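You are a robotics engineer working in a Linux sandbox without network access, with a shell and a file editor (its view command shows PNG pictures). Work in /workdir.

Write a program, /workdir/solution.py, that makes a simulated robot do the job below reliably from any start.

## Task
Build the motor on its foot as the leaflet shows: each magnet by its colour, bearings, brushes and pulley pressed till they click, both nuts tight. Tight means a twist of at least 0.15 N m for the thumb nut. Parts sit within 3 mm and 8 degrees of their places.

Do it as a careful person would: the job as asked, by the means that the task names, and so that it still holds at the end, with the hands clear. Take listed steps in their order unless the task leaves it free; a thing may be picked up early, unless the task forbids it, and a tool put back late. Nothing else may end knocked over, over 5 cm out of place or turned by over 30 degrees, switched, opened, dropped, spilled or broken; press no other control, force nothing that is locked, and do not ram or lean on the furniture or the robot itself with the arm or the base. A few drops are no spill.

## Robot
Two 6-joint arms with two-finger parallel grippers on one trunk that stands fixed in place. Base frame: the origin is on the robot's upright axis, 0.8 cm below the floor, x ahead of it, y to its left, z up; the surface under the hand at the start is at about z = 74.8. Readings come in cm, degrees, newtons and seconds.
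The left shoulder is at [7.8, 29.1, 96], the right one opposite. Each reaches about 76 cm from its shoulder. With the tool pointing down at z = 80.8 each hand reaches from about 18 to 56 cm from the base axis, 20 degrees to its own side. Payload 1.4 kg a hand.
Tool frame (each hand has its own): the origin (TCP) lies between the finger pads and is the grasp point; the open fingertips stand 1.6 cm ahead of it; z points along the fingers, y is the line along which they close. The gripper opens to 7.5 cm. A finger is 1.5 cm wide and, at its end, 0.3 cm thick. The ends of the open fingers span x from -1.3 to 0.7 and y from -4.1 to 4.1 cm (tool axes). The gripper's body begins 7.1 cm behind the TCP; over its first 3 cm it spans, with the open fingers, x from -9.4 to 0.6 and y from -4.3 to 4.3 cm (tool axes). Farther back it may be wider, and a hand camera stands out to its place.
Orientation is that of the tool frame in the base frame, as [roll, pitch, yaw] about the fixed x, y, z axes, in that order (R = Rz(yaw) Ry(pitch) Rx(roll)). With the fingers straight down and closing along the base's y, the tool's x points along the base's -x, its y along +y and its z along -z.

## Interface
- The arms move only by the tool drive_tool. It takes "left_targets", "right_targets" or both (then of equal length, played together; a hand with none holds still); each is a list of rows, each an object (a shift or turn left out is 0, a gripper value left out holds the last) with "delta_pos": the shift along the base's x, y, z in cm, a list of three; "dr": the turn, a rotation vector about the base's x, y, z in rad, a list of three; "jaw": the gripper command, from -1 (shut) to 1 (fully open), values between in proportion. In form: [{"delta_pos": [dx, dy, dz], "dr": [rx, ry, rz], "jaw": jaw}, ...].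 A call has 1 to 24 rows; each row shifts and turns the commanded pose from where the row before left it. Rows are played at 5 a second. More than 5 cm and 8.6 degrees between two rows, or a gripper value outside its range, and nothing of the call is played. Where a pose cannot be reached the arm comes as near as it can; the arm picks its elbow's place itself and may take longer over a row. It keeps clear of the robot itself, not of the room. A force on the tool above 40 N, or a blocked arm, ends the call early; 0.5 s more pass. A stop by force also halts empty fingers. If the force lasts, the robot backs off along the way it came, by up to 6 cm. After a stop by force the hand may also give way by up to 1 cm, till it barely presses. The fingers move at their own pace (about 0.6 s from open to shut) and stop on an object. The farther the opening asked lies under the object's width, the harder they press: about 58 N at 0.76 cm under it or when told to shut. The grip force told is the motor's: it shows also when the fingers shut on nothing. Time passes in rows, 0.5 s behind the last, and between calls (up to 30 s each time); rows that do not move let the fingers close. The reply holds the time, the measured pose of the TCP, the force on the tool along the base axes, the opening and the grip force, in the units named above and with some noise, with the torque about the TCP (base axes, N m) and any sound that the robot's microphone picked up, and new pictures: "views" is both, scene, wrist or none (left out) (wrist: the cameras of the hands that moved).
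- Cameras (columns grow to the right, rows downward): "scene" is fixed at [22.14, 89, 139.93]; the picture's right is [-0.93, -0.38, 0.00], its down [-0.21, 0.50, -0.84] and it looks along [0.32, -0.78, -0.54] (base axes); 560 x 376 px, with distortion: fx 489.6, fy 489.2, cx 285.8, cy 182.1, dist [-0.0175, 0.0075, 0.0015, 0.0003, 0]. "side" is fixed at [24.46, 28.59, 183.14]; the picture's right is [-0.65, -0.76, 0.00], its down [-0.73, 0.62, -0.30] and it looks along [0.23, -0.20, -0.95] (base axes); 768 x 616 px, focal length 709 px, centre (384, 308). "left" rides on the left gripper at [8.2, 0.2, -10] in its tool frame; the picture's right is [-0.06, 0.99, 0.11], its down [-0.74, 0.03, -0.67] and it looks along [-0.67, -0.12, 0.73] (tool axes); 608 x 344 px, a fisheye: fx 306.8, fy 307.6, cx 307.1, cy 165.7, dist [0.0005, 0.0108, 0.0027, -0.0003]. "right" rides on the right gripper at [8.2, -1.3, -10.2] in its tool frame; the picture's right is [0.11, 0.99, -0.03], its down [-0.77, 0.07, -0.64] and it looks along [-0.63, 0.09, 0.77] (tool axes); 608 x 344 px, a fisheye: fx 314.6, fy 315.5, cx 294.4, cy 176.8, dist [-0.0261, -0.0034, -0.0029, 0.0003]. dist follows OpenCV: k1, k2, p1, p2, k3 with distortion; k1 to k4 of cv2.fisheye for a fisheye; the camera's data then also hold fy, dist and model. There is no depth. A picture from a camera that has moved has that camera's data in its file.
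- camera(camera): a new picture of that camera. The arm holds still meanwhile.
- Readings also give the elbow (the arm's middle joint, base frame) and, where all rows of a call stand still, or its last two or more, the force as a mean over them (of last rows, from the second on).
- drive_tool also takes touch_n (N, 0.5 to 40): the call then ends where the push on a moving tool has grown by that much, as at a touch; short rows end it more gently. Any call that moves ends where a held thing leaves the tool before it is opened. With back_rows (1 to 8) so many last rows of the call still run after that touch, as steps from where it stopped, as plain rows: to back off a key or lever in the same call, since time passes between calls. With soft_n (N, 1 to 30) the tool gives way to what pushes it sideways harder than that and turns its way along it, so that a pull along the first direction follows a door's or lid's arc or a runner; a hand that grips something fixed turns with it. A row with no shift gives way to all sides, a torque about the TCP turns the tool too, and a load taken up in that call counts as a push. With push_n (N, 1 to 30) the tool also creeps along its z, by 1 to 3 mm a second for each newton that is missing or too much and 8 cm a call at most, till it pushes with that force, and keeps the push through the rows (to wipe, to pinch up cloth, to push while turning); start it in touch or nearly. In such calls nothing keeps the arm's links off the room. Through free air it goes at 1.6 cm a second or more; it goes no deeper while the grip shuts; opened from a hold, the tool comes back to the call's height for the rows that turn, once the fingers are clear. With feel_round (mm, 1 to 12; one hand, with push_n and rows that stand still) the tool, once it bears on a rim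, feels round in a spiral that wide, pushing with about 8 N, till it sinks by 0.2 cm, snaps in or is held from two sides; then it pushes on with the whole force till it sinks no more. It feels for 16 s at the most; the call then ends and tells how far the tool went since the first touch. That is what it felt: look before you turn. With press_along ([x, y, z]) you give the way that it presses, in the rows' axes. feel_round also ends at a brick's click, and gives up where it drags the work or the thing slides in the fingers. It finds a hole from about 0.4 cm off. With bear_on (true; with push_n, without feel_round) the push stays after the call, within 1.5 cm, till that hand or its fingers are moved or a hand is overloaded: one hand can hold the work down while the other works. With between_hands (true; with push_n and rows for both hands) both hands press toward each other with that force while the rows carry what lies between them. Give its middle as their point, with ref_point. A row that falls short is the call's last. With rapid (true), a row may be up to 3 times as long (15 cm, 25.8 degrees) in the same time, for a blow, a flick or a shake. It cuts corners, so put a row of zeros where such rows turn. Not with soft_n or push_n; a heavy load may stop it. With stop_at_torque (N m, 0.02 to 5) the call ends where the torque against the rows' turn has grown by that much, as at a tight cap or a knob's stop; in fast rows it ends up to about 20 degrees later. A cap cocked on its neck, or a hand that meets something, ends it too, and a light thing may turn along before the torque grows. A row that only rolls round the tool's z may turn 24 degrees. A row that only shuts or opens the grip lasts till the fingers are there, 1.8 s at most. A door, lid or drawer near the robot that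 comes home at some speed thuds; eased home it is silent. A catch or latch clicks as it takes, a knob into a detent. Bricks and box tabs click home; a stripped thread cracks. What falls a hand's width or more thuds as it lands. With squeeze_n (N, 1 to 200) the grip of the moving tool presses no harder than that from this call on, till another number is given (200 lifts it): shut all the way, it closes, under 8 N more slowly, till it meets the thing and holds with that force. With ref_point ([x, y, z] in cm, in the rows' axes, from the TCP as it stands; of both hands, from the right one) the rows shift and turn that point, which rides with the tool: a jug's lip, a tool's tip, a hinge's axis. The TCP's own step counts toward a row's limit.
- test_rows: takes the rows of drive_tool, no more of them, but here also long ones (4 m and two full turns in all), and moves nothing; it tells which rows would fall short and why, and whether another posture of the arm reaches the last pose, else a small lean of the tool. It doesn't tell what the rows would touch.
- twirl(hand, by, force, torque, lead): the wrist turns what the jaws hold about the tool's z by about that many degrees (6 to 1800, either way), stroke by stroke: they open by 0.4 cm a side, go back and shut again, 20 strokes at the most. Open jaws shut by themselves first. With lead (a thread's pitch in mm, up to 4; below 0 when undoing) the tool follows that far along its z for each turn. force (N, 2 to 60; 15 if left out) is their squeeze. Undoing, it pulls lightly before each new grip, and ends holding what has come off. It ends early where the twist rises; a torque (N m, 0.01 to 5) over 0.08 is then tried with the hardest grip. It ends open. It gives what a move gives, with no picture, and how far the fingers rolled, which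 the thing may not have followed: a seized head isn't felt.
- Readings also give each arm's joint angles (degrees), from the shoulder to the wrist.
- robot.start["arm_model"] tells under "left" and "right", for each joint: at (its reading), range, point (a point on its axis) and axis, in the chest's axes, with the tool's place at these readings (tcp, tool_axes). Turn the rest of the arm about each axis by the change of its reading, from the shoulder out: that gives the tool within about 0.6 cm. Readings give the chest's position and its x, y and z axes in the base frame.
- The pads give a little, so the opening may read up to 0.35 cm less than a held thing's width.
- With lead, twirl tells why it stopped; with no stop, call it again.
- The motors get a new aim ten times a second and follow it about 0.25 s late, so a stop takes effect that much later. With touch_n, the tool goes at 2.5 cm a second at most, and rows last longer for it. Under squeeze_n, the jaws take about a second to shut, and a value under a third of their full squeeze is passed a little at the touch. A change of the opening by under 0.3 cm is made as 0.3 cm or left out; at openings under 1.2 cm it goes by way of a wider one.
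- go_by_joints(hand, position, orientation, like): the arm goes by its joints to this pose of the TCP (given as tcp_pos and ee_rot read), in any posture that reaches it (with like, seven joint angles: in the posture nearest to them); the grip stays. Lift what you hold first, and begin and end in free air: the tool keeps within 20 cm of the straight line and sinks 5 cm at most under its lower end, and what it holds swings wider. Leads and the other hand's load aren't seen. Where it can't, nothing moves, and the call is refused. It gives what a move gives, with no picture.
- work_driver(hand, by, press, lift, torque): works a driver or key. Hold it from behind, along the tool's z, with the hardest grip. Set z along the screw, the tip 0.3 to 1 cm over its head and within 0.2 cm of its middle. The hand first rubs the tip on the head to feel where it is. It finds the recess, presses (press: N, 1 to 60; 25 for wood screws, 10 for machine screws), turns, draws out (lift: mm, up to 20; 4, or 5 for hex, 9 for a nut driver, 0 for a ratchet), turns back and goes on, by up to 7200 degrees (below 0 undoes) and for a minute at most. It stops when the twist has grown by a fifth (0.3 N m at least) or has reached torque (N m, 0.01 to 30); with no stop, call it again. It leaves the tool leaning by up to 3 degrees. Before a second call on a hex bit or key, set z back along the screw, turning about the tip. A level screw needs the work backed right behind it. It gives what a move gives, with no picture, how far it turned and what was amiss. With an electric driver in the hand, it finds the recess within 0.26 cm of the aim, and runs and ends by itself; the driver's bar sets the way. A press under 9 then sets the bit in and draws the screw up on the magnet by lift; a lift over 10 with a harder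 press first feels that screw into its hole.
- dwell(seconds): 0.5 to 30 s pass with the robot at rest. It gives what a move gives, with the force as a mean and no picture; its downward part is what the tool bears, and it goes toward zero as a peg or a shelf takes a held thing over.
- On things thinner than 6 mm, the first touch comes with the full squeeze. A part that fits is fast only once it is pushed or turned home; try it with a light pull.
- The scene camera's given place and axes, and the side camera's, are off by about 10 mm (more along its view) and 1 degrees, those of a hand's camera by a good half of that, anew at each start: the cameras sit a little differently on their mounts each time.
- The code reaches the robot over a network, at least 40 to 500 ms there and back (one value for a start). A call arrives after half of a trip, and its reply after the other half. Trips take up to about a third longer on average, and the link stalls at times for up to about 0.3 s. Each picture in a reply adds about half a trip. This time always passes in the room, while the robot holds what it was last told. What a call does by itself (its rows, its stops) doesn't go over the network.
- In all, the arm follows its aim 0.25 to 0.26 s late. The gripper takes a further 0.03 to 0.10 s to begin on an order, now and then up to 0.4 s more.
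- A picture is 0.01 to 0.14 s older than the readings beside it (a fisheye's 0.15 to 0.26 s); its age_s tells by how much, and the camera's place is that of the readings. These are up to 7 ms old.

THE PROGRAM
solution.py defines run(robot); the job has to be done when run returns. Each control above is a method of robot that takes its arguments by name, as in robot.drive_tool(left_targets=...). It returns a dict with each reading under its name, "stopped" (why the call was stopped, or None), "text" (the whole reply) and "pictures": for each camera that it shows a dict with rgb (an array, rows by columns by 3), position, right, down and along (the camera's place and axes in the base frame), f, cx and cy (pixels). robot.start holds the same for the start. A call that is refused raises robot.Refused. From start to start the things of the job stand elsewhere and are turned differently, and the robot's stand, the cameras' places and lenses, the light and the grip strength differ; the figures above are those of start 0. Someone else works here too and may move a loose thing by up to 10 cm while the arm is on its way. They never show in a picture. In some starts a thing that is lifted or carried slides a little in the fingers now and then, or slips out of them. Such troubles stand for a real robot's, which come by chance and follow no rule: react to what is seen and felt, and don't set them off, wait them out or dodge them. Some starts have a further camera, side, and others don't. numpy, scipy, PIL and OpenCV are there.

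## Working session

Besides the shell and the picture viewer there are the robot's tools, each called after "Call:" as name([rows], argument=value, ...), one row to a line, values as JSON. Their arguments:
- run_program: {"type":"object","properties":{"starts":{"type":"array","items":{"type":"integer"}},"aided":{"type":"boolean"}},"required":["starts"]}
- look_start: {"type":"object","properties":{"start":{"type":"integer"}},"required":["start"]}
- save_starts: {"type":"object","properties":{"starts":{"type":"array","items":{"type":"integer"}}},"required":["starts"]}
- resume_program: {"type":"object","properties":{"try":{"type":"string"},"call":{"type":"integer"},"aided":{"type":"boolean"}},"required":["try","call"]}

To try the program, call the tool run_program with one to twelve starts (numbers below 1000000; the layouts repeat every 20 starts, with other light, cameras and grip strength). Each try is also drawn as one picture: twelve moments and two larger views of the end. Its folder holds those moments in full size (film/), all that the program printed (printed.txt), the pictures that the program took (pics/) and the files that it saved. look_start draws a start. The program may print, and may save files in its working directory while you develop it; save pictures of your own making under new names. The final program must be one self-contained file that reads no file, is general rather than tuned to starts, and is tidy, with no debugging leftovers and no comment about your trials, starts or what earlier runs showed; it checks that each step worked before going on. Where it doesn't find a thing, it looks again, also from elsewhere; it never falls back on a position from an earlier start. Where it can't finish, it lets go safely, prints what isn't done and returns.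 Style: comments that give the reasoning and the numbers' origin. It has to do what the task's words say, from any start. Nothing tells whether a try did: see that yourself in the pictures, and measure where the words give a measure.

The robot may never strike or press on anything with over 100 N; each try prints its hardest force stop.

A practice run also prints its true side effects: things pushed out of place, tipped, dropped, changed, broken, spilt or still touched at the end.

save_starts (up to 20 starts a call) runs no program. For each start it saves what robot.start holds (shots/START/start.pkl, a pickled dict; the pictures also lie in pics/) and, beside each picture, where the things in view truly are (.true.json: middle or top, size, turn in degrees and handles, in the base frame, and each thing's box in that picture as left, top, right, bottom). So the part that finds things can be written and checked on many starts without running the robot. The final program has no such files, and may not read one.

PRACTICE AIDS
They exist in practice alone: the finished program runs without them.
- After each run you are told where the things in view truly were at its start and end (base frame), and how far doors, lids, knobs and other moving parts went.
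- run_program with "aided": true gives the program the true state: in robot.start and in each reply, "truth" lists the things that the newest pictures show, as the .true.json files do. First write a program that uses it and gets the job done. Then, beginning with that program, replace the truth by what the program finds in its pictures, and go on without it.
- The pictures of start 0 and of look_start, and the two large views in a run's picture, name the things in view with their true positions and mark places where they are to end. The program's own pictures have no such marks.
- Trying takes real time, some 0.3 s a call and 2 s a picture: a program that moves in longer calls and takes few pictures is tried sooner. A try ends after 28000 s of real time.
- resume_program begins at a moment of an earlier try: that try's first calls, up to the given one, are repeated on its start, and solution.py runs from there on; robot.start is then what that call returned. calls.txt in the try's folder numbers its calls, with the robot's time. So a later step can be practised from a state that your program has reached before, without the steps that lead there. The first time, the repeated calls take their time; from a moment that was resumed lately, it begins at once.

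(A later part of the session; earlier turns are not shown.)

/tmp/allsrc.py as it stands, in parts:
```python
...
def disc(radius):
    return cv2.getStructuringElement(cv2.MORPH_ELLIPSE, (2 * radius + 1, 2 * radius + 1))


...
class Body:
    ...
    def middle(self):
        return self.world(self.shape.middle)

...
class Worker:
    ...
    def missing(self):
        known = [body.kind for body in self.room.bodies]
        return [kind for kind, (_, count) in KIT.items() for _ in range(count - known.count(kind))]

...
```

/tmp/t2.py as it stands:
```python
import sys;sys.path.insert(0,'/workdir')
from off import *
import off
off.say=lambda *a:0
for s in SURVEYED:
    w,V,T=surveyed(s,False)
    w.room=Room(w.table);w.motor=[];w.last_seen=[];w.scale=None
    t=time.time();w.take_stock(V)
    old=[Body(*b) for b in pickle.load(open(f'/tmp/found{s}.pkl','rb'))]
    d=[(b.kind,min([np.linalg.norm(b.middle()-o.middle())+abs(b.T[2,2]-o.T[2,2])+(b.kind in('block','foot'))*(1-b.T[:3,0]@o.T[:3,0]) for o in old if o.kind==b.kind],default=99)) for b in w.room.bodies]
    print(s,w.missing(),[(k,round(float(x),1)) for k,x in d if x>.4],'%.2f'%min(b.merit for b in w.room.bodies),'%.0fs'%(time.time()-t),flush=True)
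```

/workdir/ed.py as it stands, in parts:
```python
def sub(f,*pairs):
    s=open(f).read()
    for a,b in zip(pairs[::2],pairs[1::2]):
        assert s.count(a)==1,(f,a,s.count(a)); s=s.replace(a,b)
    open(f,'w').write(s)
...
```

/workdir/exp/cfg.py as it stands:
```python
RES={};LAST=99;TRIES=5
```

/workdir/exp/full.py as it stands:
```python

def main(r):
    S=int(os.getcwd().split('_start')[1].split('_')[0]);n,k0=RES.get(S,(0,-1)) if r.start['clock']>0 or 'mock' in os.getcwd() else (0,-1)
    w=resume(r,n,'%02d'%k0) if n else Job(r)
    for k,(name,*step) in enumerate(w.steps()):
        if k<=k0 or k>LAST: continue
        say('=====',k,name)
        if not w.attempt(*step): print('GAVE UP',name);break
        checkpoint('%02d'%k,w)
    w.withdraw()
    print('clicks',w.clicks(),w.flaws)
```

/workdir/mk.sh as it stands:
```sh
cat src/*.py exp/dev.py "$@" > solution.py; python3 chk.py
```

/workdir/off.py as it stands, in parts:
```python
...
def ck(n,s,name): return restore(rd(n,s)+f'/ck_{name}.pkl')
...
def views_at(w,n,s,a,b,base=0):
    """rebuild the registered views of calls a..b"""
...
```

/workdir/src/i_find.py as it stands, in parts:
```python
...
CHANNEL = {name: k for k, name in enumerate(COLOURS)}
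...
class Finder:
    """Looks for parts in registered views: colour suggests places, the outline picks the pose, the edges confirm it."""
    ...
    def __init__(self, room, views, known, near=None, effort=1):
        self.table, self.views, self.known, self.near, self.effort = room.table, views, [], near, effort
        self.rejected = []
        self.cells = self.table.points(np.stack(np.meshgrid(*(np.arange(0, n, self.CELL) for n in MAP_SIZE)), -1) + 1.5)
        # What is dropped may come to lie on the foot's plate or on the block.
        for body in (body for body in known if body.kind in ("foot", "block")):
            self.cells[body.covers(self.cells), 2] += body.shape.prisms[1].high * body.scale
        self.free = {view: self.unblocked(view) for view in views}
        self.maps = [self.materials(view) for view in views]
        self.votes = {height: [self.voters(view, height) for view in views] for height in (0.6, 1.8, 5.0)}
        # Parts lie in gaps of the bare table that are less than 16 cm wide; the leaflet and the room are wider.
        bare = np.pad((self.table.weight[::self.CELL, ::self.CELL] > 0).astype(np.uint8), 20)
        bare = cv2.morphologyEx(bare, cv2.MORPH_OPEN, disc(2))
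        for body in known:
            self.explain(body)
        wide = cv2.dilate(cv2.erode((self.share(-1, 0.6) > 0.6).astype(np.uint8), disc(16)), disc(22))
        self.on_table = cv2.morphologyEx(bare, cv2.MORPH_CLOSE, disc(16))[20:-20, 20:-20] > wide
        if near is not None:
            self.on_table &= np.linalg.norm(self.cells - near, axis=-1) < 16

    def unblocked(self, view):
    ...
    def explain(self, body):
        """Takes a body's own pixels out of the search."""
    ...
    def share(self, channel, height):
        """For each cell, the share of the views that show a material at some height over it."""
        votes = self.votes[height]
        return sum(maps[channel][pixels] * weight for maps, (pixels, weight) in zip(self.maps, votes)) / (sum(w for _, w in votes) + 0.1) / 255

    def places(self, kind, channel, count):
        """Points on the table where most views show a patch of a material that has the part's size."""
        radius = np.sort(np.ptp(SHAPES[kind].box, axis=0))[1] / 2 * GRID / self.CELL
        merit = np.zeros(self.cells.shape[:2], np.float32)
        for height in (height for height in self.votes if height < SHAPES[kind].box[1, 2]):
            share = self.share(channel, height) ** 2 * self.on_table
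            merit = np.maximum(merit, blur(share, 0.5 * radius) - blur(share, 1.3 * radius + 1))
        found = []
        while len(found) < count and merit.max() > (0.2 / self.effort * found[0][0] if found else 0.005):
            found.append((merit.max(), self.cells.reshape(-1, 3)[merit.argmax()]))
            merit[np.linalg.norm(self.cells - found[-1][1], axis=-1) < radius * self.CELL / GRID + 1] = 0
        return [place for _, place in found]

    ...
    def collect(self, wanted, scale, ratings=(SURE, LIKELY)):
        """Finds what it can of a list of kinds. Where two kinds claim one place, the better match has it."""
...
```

View /tmp/a.png

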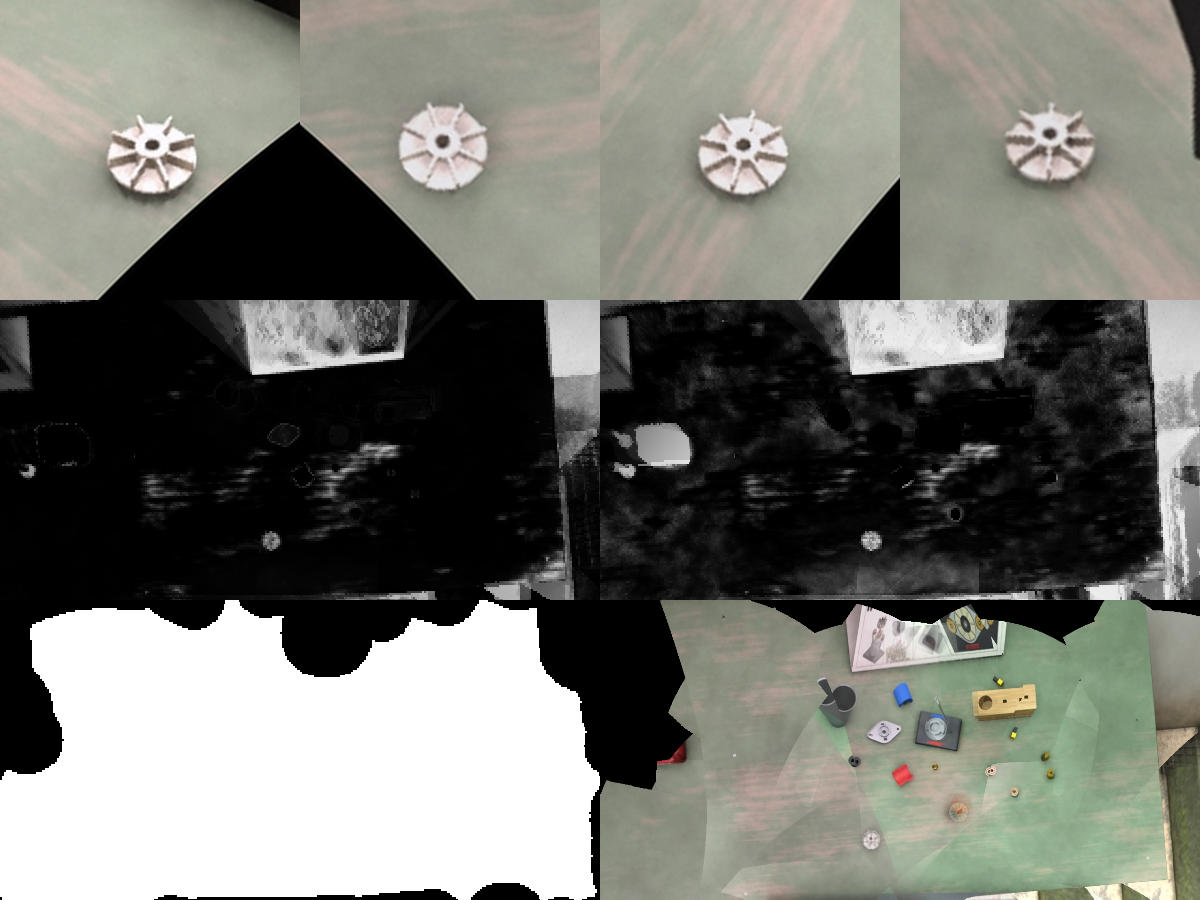

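```bash
cd /workdir && export OMP_NUM_THREADS=1 && cat ed.py && grep -n "on_table\b" src/*.py | head -20 && grep -n "^GRID\|^MAP_\|def disc\|def blur" src/*.py && python3 - <<'E'
from ed import *
sub('src/i_find.py','''        # Parts lie in gaps of the bare table that are less than 16 cm wide; the leaflet and the room are wider.
        bare = np.pad((self.table.weight[::self.CELL, ::self.CELL] > 0).astype(np.uint8), 20)
        bare = cv2.morphologyEx(bare, cv2.MORPH_OPEN, disc(2))
        for body in known:
            self.explain(body)
        wide = cv2.dilate(cv2.erode((self.share(-1, 0.6) > 0.6).astype(np.uint8), disc(16)), disc(22))
        self.on_table = cv2.morphologyEx(bare, cv2.MORPH_CLOSE, disc(16))[20:-20, 20:-20] > wide
        if near is not None:
            self.on_table &= np.linalg.norm(self.cells - near, axis=-1) < 16
''','''        # Parts lie in gaps of the bare table that are less than 16 cm wide.
        bare = np.pad((self.table.weight[::self.CELL, ::self.CELL] > 0).astype(np.uint8), 20)
        bare = cv2.morphologyEx(bare, cv2.MORPH_OPEN, disc(2))
        self.on_table = cv2.morphologyEx(bare, cv2.MORPH_CLOSE, disc(16))[20:-20, 20:-20] > 0
        if near is not None:
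            self.on_table &= np.linalg.norm(self.cells - near, axis=-1) < 16
        for body in known:
            self.explain(body)
''')
sub('src/i_find.py','''    def places(self, kind, channel, count):''','''    def too_wide(self):
        """The cells of things that are wider than any part that may still be unknown: the leaflet, and the room round the table."""
        things, radius = (self.share(-1, 0.6) > 0.6).astype(np.uint8), 16
        if len(self.known) > 12 and {"foot", "block"} <= {body.kind for body in self.known}:
            things, radius = cv2.morphologyEx(things, cv2.MORPH_CLOSE, disc(2)), 9
        return cv2.dilate(cv2.erode(things, disc(radius)), disc(round(1.4 * radius))) > 0

    def places(self, kind, channel, count):''')
sub('src/i_find.py','''        merit = np.zeros(self.cells.shape[:2], np.float32)
''','''        merit, possible = np.zeros(self.cells.shape[:2], np.float32), self.on_table & ~self.too_wide()
''')
sub('src/i_find.py',"share = self.share(channel, height) ** 2 * self.on_table","share = self.share(channel, height) ** 2 * possible")
E
cat > t_.py <<'E'
from off import *
import off
rows=[]
for n,s,P,a,b in [(34,49,(30.7,15.3),44,83),(32,20,None,44,83)]:
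    w=ck(n,s,'00')
    V=views_at(w,n,s,a,b)
    print(len(V),w.missing())
    F=Finder(w.room,V,w.room.bodies,None,1)
    for ch in (CHANNEL['cream'],-1):
        print([p[:2].round(0).tolist() for p in F.places('fan',ch,9)])
    print([(b.kind,b.middle(),b.merit,b.info,b.T[2,2]) for b in F.collect(['fan'],w.scale)],[(round(m,2),b.middle()[:2]) for m,b in F.rejected][:4])
    sh=lambda a:cv2.resize(cv2.cvtColor((np.clip(a,0,1)*255).astype(np.uint8),cv2.COLOR_GRAY2BGR).transpose(1,0,2)[::-1,::-1],(500,250),interpolation=cv2.INTER_NEAREST)
    rows.append(np.hstack([sh(F.share(-1,.6)),sh(F.share(-1,.6)*(F.on_table&~F.too_wide()))]))
cv2.imwrite('/tmp/a.png',np.vstack(rows))
E
python3 t_.py | head -30
```

```text
def sub(f,*pairs):
    s=open(f).read()
    for a,b in zip(pairs[::2],pairs[1::2]):
        assert s.count(a)==1,(f,a,s.count(a)); s=s.replace(a,b)
    open(f,'w').write(s)
def between(f,a,b,new):
    s=open(f).read();assert s.count(a)==1,(f,a,s.count(a));i=s.index(a);j=s.index(b,i+1) if b else len(s)
    open(f,'w').write(s[:i]+new+s[j:])
src/f_fit.py:99:def on_table(turn, shift):
src/i_find.py:57:        self.on_table = cv2.morphologyEx(bare, cv2.MORPH_CLOSE, disc(16))[20:-20, 20:-20] > wide
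src/i_find.py:59:            self.on_table &= np.linalg.norm(self.cells - near, axis=-1) < 16
src/i_find.py:117:            share = self.share(channel, height) ** 2 * self.on_table
src/i_find.py:180:        basis = on_table(0 if is_round(body) and upright(body) else 7, 0.12 + 0.05 * body.shape.radius)
src/j_hands.py:102:            fit = Fit([body.at(body.T)], near, on_table(2, 0.15), self.room.without(body))
src/k_fitter.py:21:            bases = [on_table(8 * shift, shift) for shift in (max(shaken, 0.05), 0.35, 1.2)]
src/k_fitter.py:46:        fit = Fit(self.motor, views, on_table(2, 0.2), others)
src/b_view.py:14:def blur(image, sigma):
src/b_view.py:18:def disc(radius):
src/e_table.py:5:GRID = 8                               # map cells per cm: a hand camera's resolution from 38 cm
src/e_table.py:6:MAP_LOW, MAP_SIZE = np.array([16.0, -72.0]), (76 * GRID, 160 * GRID)
18 ['fan']
[[23.0, -59.0], [54.0, -14.0], [31.0, 16.0], [25.0, -62.0], [54.0, -11.0], [19.0, -62.0], [21.0, -51.0], [77.0, 79.0], [48.0, 78.0]]
[[46.0, -62.0], [52.0, 65.0], [40.0, -63.0], [30.0, -63.0], [52.0, 69.0], [34.0, -63.0], [31.0, 16.0], [37.0, -65.0], [19.0, -64.0]]
[('fan', array([30.89, 15.67, 75.65]), 0.4516501488405963, (np.float64(0.3605089328762284), np.float64(0.5658330164533449)), np.float64(1.0))] [(0.45, array([30.89, 15.67])), (np.float64(0.19), array([48.83, 80.28])), (np.float64(0.17), array([80.06, 81.77])), (np.float64(0.08), array([ 16.65, -62.44]))]
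18 ['fan']
[[50.0, -6.0], [68.0, 48.0], [44.0, 7.0], [19.0, -49.0], [40.0, 9.0], [50.0, -1.0], [77.0, -52.0], [73.0, -53.0], [16.0, -46.0]]
[[73.0, -53.0], [77.0, -52.0], [50.0, -6.0], [69.0, 48.0], [50.0, 71.0], [44.0, 7.0], [47.0, 87.0], [16.0, 42.0], [19.0, -49.0]]
[('fan', array([68.6 , 47.58, 75.6 ]), 0.4962985204902613, (np.float64(0.439010841665709), np.float64(0.5610618191255975)), np.float64(1.0))] [(np.float64(0.04), array([ 17.41, -48.93])), (np.float64(0.02), array([ 17.43, -49.23])), (np.float64(0.02), array([39.67,  8.95])), (np.float64(0.01), array([48.98, -6.73]))]
```

View /tmp/a.png

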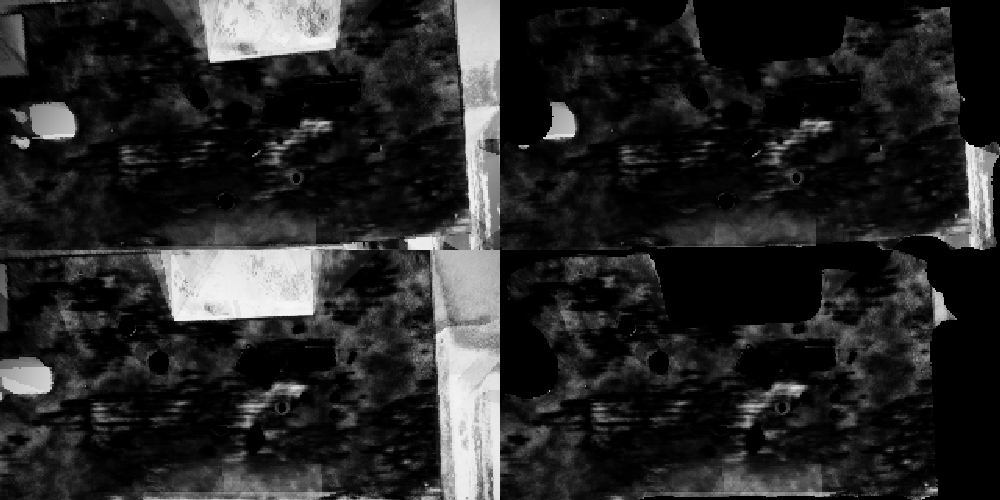

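```bash
cd /workdir && export OMP_NUM_THREADS=1 && (python3 /tmp/t2.py > /tmp/t2.out 2>&1 &) ; sh mk.sh exp/aid.py exp/full.py exp/cfg.py && cat mkall.sh && timeout 560 sh mkall.sh 19 | cut -c1-200 | head -20
```

```text
# mock many starts
printf '%s\n' "$@" | xargs -P2 -I{} sh -c 'OMP_NUM_THREADS=1 N=2000 python3 mock.py {} > /tmp/m{}.txt 2>&1'
for s in "$@"; do echo "S$s: $(grep -E "${G:-drag |make room|CRASH|NOROUTE|OUTLOOK|Error|FAIL|GAVE}" /tmp/m$s.txt | sed 's/^#[0-9]* t[0-9]* //; s/ <.*//; s/  */ /g' | cut -c1-${C:-130} | uniq | head -${T:-8} | tr '\n' '|') $(tail -2 /tmp/m$s.txt | head -1 | cut -d' ' -f1)"; done
S19: GAVE UP tightening the nuts|drag 4.6 [44.87 -4.82] [35. -3.] 180 w 3.5 ['brush'] 1s|FAILURE the nut doesn't come tight ['tighten_nuts', 'tn', 'turn_nut']| #6642
```

```bash
cd /workdir && cat src/a_geom.py src/b_view.py src/c_arm.py
```

```text
import contextlib
import itertools
import math
from collections import namedtuple

import cv2
import numpy as np
from scipy.ndimage import gaussian_filter1d
from scipy.spatial import ConvexHull
from scipy.spatial.distance import cdist
from scipy.spatial.transform import Rotation

UP = np.array([0.0, 0.0, 1.0])


def unit(v):
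    v = np.asarray(v, float)
    return v / (np.linalg.norm(v, axis=-1, keepdims=True) + 1e-12)


def rot(vector):
    return cv2.Rodrigues(np.asarray(vector, float))[0]


def rotvec(matrix):
    return Rotation.from_matrix(matrix).as_rotvec()


def pose(turn=None, place=(0, 0, 0)):
    T = np.eye(4)
    if turn is not None:
        T[:3, :3] = turn
    T[:3, 3] = place
    return T


def inverse(T):
    return pose(T[:3, :3].T, -T[:3, :3].T @ T[:3, 3])


def apply(T, points):
    return np.asarray(points, float) @ T[..., :3, :3].swapaxes(-1, -2) + T[..., :3, 3]


def difference(A, B):
    """The turn (rad, base axes) and shift that lead from pose B to pose A."""
    return np.r_[rotvec(A[:3, :3] @ B[:3, :3].T), A[:3, 3] - B[:3, 3]]


def moved(T, twist):
    return pose(rot(twist[:3]) @ T[:3, :3], T[:3, 3] + twist[3:])


def shifted(T, shift):
    T = np.array(T)
    T[..., :3, 3] += shift
    return T


def about(axis, degrees):
    return rot(unit(axis) * math.radians(degrees))


def wrap(degrees):
    return (degrees + 180.0) % 360.0 - 180.0


def signed_angle(a, b, axis):
    a = a - axis * (a @ axis)
    b = b - axis * (b @ axis)
    return math.degrees(math.atan2(np.cross(a, b) @ axis, a @ b))


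class Kinematics:
    JOINTS = (0, 1, 3, 4, 5, 6)

    def __init__(self, start, side):
        m = start["arm_model"][side]
        chest = pose(np.array(start["chest axes"]).T, start["chest position"])
        j = list(self.JOINTS)
        self.shift = np.zeros(3)
        self.q0 = np.array(m["at"])[j]
        self.range = np.array(m["range"])[j]
        self.points = apply(chest, np.array(m["point"])[j])
        self.axes = unit(np.array(m["axis"])[j] @ chest[:3, :3].T)
        u, _, vt = np.linalg.svd(np.array(m["tool_axes"]).T)
        self.tool0 = chest @ pose(u @ vt, m["tcp"])
        square = np.array([0.0, 0.0, 90.0, 90.0, 90.0, 0.0])
        links = self.links(square)
        self.points = np.array([apply(T, p) for T, p in zip(links, self.points)])
        self.axes = np.array([T[:3, :3] @ a for T, a in zip(links, self.axes)]).round()
        self.tool0, self.q0 = links[-1] @ self.tool0, square
        self.base = self.points[0]
        self.shoulder = self.points[1] - [self.base[0], self.base[1], 0]
        self.upper = np.linalg.norm(self.points[2] - self.points[1])
        fore = self.points[3] - self.points[2]
        self.fore, self.crank = np.linalg.norm(fore), math.atan2(fore[2], fore[0])
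        self.wrist0 = np.array([*self.points[5][:2], self.points[4][2]])
        self.neck = self.points[3][2] - self.wrist0[2]
        self.wrist = apply(inverse(self.tool0), self.wrist0)
        self.mirror = self.axes[0][2]

    def links(self, q):
        """How each link has moved from the posture q0, for one or many sets of joint angles."""
        screws = np.zeros((6, 4, 4))
        screws[:, :3, :3] = np.cross(np.eye(3), self.axes[:, None])
        screws[:, :3, 3] = np.cross(self.points, self.axes)
        angle = np.radians(q - self.q0)[..., None, None]
        turns = np.eye(4) + np.sin(angle) * screws + (1 - np.cos(angle)) * (screws @ screws)
        return list(itertools.accumulate(np.moveaxis(turns, -3, 0), np.matmul, initial=pose(None, self.shift)))[1:]

    def forward(self, q):
        return self.links(q)[-1] @ self.tool0

    def solve(self, T):
        """Joint angles for one or many tool poses, and how many degrees they stay clear of every limit."""
        T = np.asarray(T)
        R = T[..., :3, :3]
        w = T[..., :3, 3] + R @ self.wrist - self.shift - [self.base[0], self.base[1], 0]
        az = np.arctan2(w[..., 1], w[..., 0])
        out = np.stack([np.cos(az), np.sin(az), 0 * az], -1)
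        side = np.cross(UP, out)
        z = R[..., 2]
        pitch = np.arctan2((z * out).sum(-1), -z[..., 2])
        swing = np.arcsin(np.clip((z * side).sum(-1), -1, 1))
        ahead = out * np.cos(pitch)[..., None] + UP * np.sin(pitch)[..., None]
        roll = np.arctan2((np.cross(-ahead, R[..., 0]) * z).sum(-1), (-ahead * R[..., 0]).sum(-1))
        r = np.hypot(w[..., 0], w[..., 1]) - self.neck * np.sin(pitch) - self.shoulder[0]
        h = w[..., 2] + self.neck * np.cos(pitch) - self.shoulder[2]
        d = np.hypot(r, h)
        c = (self.upper ** 2 + self.fore ** 2 - d * d) / (2 * self.upper * self.fore)
        elbow = np.arccos(np.clip(c, -1, 1)) - self.crank
        lift = np.arctan2(r, h) - np.arccos(np.clip((self.upper ** 2 + d * d - self.fore ** 2) / (2 * self.upper * d), -1, 1))
        q = np.degrees(np.stack([self.mirror * az, lift, math.pi - elbow, elbow - lift - pitch,
                                 math.pi / 2 - self.mirror * swing, self.mirror * roll], -1))
        margin = np.minimum(q - self.range[:, 0], self.range[:, 1] - q).min(-1)
        # A stretched elbow counts as a limit too, and so does a wrist so near that the camera meets the shoulder.
        return q, np.min([margin, 5 * (self.upper + self.fore - d), 3 * (np.hypot(w[..., 0], w[..., 1]) - 18)], 0)

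    def jacobian(self, q, point=None):
        """Turn (rad) and shift (cm) of the tool at a point, for one radian of each joint."""
        links = np.array(self.links(q))
        point = (links[-1] @ self.tool0)[:3, 3] if point is None else point
        axes = np.einsum("jab,jb->ja", links[:, :3, :3], self.axes)
        pivots = np.einsum("jab,jb->ja", links[:, :3, :3], self.points) + links[:, :3, 3]
        return np.vstack([axes.T, np.cross(axes, point - pivots).T])

    def refine(self, q, T):
        """Joint readings come in tenths of a degree; the TCP, in tenths of a millimetre, sharpens them."""
        weight = np.array([1 / math.radians(0.1)] * 3 + [1 / 0.015] * 3)
        J = self.jacobian(q) * weight[:, None] * math.radians(1)
        return q + np.linalg.solve(J.T @ J + np.eye(6) / 0.1 ** 2, J.T @ (weight * difference(shifted(T, self.shift), self.forward(q))))


# ---------------------------------------------------------------- pictures

def sample(image, uv, method=cv2.INTER_LINEAR):
    """Bilinear samples of an image at any array of pixel positions."""
    flat = np.ascontiguousarray(uv, np.float32).reshape(-1, 2)
    count = len(flat)
    flat = np.pad(flat, ((0, -count % 512 if count else 512), (0, 0))).reshape(-1, 512, 2)
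    out = cv2.remap(image, flat, None, method, borderMode=cv2.BORDER_REPLICATE)
    return out.reshape(-1, *image.shape[2:])[:count].reshape(uv.shape[:-1] + image.shape[2:])


def blur(image, sigma):
    return cv2.GaussianBlur(image, (0, 0), sigma)


def disc(radius):
    return cv2.getStructuringElement(cv2.MORPH_ELLIPSE, (2 * radius + 1, 2 * radius + 1))


def stated_pose(picture):
    u, _, vt = np.linalg.svd(np.array([picture["right"], picture["down"], picture["along"]]).T)
    return pose(u @ vt, picture["position"])


class Lens:
    """The fisheye of a hand camera (OpenCV's model), in the camera's own axes."""

    def __init__(self, picture):
        self.focal = np.array([picture["f"], picture.get("fy", picture["f"])])
        self.centre = np.array([picture["cx"], picture["cy"]])
        self.k = np.array(picture["dist"], float)
        self.shape = picture["rgb"].shape[:2]
        radius = np.linalg.norm(np.stack(np.meshgrid(*map(np.arange, self.shape[::-1])), -1) - self.centre, axis=-1)
        rings = radius.astype(int).ravel()
        light = np.bincount(rings, picture["rgb"].max(-1).ravel() > 22) / np.maximum(np.bincount(rings), 1)
        self.lit = (radius < np.flatnonzero(light > 0.5).max() - 6).astype(np.uint8)
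        self.lit = np.pad(self.lit[3:-3, 3:-3], 3)

    def bend(self, t):
        t2 = t * t
        return 1 + t2 * (self.k[0] + t2 * (self.k[1] + t2 * (self.k[2] + t2 * self.k[3])))

    def project(self, points):
        r = np.hypot(points[..., 0], points[..., 1]) + 1e-9
        t = np.arctan2(r, points[..., 2])
        return self.centre + self.focal * points[..., :2] * (t * self.bend(np.minimum(t, 1.3)) / r)[..., None]

    def rays(self, uv):
        xy = (uv - self.centre) / self.focal
        r = t = np.hypot(xy[..., 0], xy[..., 1]) + 1e-9
        for _ in range(6):
            t = r / self.bend(np.minimum(t, 1.3))
        return np.concatenate([xy * (np.sin(t) / r)[..., None], np.cos(t)[..., None]], -1)


# ---------------------------------------------------------------- arms

# Degrees that a joint stays behind its command for friction, unloaded and for each N m it bears, and half its gear play.
FRICTION = np.array([[0.4, 0.55, 0.58, 0.75, 0.75, 0.85], [0, 0.11, 0.06, 0.28, 0, 0]])
PLAY = np.array([0.17, 0.08, 0.05, 0.1, 0.13, 0.16])
# N m that a motor gives for each degree between command and reading.
STIFFNESS = np.radians([80.0, 80.0, 80.0, 10.0, 10.0, 10.0])
# Degrees that the two bending wrist joints sag, unread, under the level hand's weight.
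SAG = (0.8, 0.35)
OPEN = 7.5
TIP, CORNER = np.array([[0.03, 0.0, 1.6], [0.63, 0.0, 1.6]])       # the middle of the fingers' ends, and their corner on the camera's side
WORKING = np.array([20.0, 35, 100, 45, 90, 0])
HOME = np.array([-20.0, 8, 98, 74, 90, 0])


class Failure(Exception):
    """A step didn't work; the caller looks again and tries anew."""


class Arm:
    def __init__(self, robot, side):
        self.robot, self.side = robot, side
        self.kin = Kinematics(robot.start, side)
        picture = robot.start["pictures"][side]
        self.lens = Lens(picture)
        self.read(robot.start)
        self.stated_mount = inverse(self.reading) @ stated_pose(picture)
        self.mount = self.stated_mount
        self.offset, self.residue, self.slack = np.zeros(6), np.zeros(6), np.zeros(6)
        self.command, self.friction = self.q.copy(), FRICTION
        self.lag_doubt = np.diag(np.r_[0.3 * FRICTION.ravel(), np.zeros(7)] ** 2)
        self.push, self.push_point = np.zeros(3), TIP
        self.other = self.held = self.hold = self.grasp = None
        self.clicks = 0

    def read(self, reply):
        side = self.side
        turn = Rotation.from_euler("xyz", reply[side + "_ee_rot"], degrees=True).as_matrix()
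        self.reading = pose(turn, reply[side + "_tcp_pos"])
        self.q = self.kin.refine(np.array(reply[side + "_joint angles"])[list(self.kin.JOINTS)], self.reading)
        self.width = reply[side + "_grip_width"]
        self.force = np.array(reply.get(side + "_mean force", reply[side + "_contact_force"]))
        self.torque = np.array(reply[side + "_wrist_torque"])
        self.reply = reply

    def bend(self, q):
        """What the true joint angles have beyond the motors' readings q."""
        pitch, swing = math.radians(180 - q[1] - q[2] - q[3]), math.radians(90 - q[4])
        return self.offset + [0, 0, 0, SAG[0] * math.sin(pitch), SAG[1] * math.sin(swing) * math.cos(pitch), 0]

    def angles(self):
        return self.q + self.bend(self.q) - self.slack + self.residue

    def tool(self):
        return self.kin.forward(self.angles())

    def loads(self, q):
        """A row of ones, and one of the N m that the arm's own weight puts on each joint."""
        moments = np.sin(np.radians([q[1], q[1] + q[2] - 13, 180 - q[1] - q[2] - q[3]])) * [7.7, 4.8, 1.3]
        return np.abs([np.ones(6), [0, moments.sum(), moments[1:].sum(), moments[2], 0, 0]])

    def band(self, q):
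        return (self.friction * self.loads(q)).sum(0)

    def strain(self, q, force):
        """How far the commands must lie beyond the joints for the hand to exert a force at its push point."""
        return self.kin.jacobian(q, apply(self.kin.forward(q), self.push_point))[3:].T @ force / 100 / STIFFNESS

    def play(self, commands, jaw=None, push=None, **options):
        """Plays joint commands as rows, while the hand's force goes over to push. Returns why it stopped early, or None."""
        push = self.push if push is None else np.array(push, float)
        for first in range(0, len(commands), 24):
            part = np.array([self.command, *commands[first:first + 24]])
            strains = [self.strain(q, force) for q, force in zip(part, np.linspace(self.push, push, len(part)))]
            twists = [difference(b, a) for a, b in itertools.pairwise(self.kin.forward(part + strains))]
            rows = [{"delta_pos": twist[3:].tolist(), "dr": twist[:3].tolist()} for twist in twists]
            if jaw is not None:
                rows[0]["jaw"] = float(np.clip(2 * jaw / OPEN - 1, -1, 1))
            before = self.q
            self.read(self.robot.drive_tool(**{self.side + "_targets": rows}, **options))
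            self.clicks += str(self.reply.get("heard")).count("snap") - str(self.reply.get("heard")).count("pop")
            stopped = self.reply["stopped"] or ("out of reach" if "out of reach" in self.reply["text"] else None)
            # Each link trails its motor, by up to the play, on the side from which the motor last came.
            came_from = before - self.slack
            for command in () if stopped else part[1:]:
                came_from = np.where(np.abs(command - part[-1]) > 2 * self.band(self.q) + 0.6, command, came_from)
            self.slack = np.clip(self.q - came_from, -PLAY, PLAY)
            self.command, self.push = part[-1], push
            # After a stop the robot goes on from where both hands are; short of reach, from where this one has got to.
            for arm in (self, self.other)[:bool(stopped) + bool(self.reply["stopped"])]:
                arm.read(self.reply)
                arm.command, arm.push = arm.q.copy(), np.zeros(3)
            if self.held and self.width < self.grasp.width - 0.6:
                raise Failure(f"the {self.held.kind} slipped out")
            if "the other arm" in self.reply["text"]:
                raise Failure("the arms are in each other's way")
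            if stopped:
                return stopped
        return None

    def steps(self, corners, step):
        """Joint commands along a polyline from the present command, at most `step` cm of tool travel apart."""
        out, last = [], self.command
        for corner in corners:
            twists = np.array([self.kin.jacobian(q) @ np.radians(corner - last) for q in np.linspace(last, corner, 5)])
            turn, shift = np.linalg.norm(twists.reshape(-1, 2, 3), axis=2).max(0)
            # A row may hold 5 cm and 0.15 rad, so a radian counts for 36 cm with a little to spare.
            count = int(max(shift, 36 * turn, 0.5 * np.abs(corner - last).max()) / step) + 1
            out += [last + (corner - last) * (i + 1) / count for i in range(count)]
            last = corner
        return out

    def follow(self, corners, step=3.0, free=True, **options):
        """Goes through sets of true joint angles; each command leads its joint by the friction band and the play."""
        start, motor, slack, way, lead = self.q, self.q, self.slack, np.zeros(6), []
        for corner in corners:
            goal = corner - self.bend(corner) - self.residue
            moves = np.abs(goal + slack - motor) > 0.1
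            turned = np.where(moves, np.sign(goal + slack - motor), way)
            if (turned != way).any():
                lead.append(motor + turned * self.band(motor))
            way, slack = turned, np.where(moves, turned * PLAY, slack)
            motor = np.where(moves, goal + slack, motor)
            lead.append(motor + way * self.band(motor))
        commands = [self.command] + self.steps(lead, step)
        # The last step is eased out, so that no joint overshoots.
        ending = [commands[-1] + (commands[-2] - commands[-1]) * share for share in (0.35, 0.08, 0)]
        stopped = self.play(commands[1:-1] + ending, **options)
        if free and not stopped:
            self.learn_lag(np.where(np.abs(self.q - start) > 0.15, way, 0))
        return stopped

    def learn_lag(self, way):
        """A joint that has just moved rests one band behind its command.

        A Kalman filter shares out what differs among the friction, the commanded pose's slow drift and the load's weight.
        """
        offsets = np.c_[np.degrees(np.linalg.inv(self.kin.jacobian(self.q))), self.strain(self.q, UP)]
        H = np.hstack([*map(np.diag, way * self.loads(self.q)), offsets])[way != 0]
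        error = (self.command - self.q - way * self.band(self.q))[way != 0]
        # In free air no joint rests far outside its band; if one seems to, the commanded pose isn't what it is taken for.
        astray = max((np.abs(self.command - self.q) - self.band(self.q)).max() - 1.0, 0)
        P = self.lag_doubt + np.diag(np.repeat([0, 1e-4 + 0.01 * astray, 0.012 + 0.5 * astray, 0], [12, 3, 3, 1]) ** 2)
        gain = P @ H.T @ np.linalg.inv(H @ P @ H.T + np.diag(0.25 ** 2 + 0.3 * error ** 2))
        step, self.lag_doubt = gain @ error, P - gain @ H @ P
        self.friction = self.friction + step[:12].reshape(2, 6)
        self.command, self.push = self.command - offsets @ step[12:], self.push + step[18] * UP

    def expect_weight(self, doubt):
        self.lag_doubt[18], self.lag_doubt[:, 18], self.lag_doubt[18, 18] = 0, 0, doubt ** 2

    def line(self, *poses):
        """Joint angles along the straight ways from the tool's pose through the given ones."""
        way = []
        for a, b in itertools.pairwise((self.tool(), *poses)):
            twist = difference(b, a)
            count = int(max(np.linalg.norm(twist[3:]) / 2.0, np.linalg.norm(twist[:3]) / 0.1)) + 1
            way += [moved(a, twist * (i + 1) / count) for i in range(count)]
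        corners, margins = self.kin.solve(way)
        if margins.min() < 1:
            raise Failure("a straight move leaves the arm's reach")
        return list(corners)

    def grip(self, opening=None):
        """Sets the opening, and takes off whatever force the hand exerts, by 5 N a row at most."""
        self.expect_weight(0)
        self.play(self.steps([self.q], 2.0) + [self.q] * (int(np.linalg.norm(self.push) / 5) + 2), jaw=opening, push=np.zeros(3))

    def wiggle(self, reach=0.15):
        """Rubs the held part over a square that reaches so many cm each way.

        The last joint, the stiffest at the fingers, shakes it along their closing line while the wrist draws it across.
        """
        J, band = self.kin.jacobian(self.q)[3:] * math.radians(1), self.band(self.q)
        across = np.r_[0, 0, 0, np.linalg.lstsq(J[:, 3:5], np.cross(UP, self.reading[:3, 1]) * reach, rcond=None)[0], 0]
        drift = np.outer(np.interp(range(1, 24), [0, 6, 17, 23], [0, 1, -1, 0]), across)
        shake = np.outer(np.resize([1, 0, -1, 0], 23), np.eye(6)[5] * (band[5] + reach / np.linalg.norm(J[:, 5])))
        self.play([*self.command + shake + drift + np.sign(np.gradient(drift, axis=0)) * band, self.command])

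    def nudge(self, change):
        """Turns motors by fractions of a degree: their commands creep up to where the friction lets go."""
        goal, way = self.q + change, np.sign(change)
        for lead in np.arange(-0.3, 1.2, 0.13):
            if not way.any():
                break
            self.play(self.steps([goal + way * (self.band(goal) + lead)], 4.0))
            way = np.where((goal - self.q) * way > 0.09, way, 0)

    def sinking(self, point):
        """How a point of the tool moves for each degree by which the shoulder alone lowers the arm."""
        return self.kin.jacobian(self.angles(), apply(self.tool(), point))[3:, 1] * math.radians(1)

    def trim(self, T, point=TIP, across=0.12, along=0.12, tilt=2.5, tries=3):
        """Brings a point of the tool to where pose T has it, by as few joints as will do.

        The tolerances are in cm across and along the way on which the shoulder lowers it, and in degrees.
        """
        way, weight = unit(self.sinking(point)), np.eye(6) / math.radians(tilt)
        weight[3:, 3:] = np.eye(3) / across + np.outer(way, way) * (1 / along - 1 / across)
        for _ in range(tries):
            here = self.tool() @ pose(None, point)
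            error = weight @ difference(T @ pose(None, point), here)
            J = weight @ self.kin.jacobian(self.angles(), here[:3, 3]) * math.radians(1)
            best, change = error @ error - 0.5, np.zeros(6)
            for used in map(np.array, list(itertools.product((0, 1), repeat=6))[1:]):
                x = np.linalg.lstsq(J * used, error, rcond=None)[0] * used
                # A joint that breaks loose jumps by some 0.15 degrees at least, and lands within about 0.1.
                x = np.sign(x) * np.maximum(np.abs(x), 0.15)
                cost = ((J @ x - error) ** 2).sum() + ((J * used * 0.1) ** 2).sum()
                if cost < best:
                    best, change = cost, x
            if not change.any():
                break
            self.nudge(np.where(change != 0, change + np.sign(change) * PLAY - self.slack, 0))
        return apply(T, point) - apply(self.tool(), point)

    def believe(self, T):
        """Takes T, which a picture showed, for the tool's true pose."""
        self.residue = self.residue + self.kin.solve(T)[0] - self.angles()
        if self.held:
            self.held.T = T @ self.hold
```

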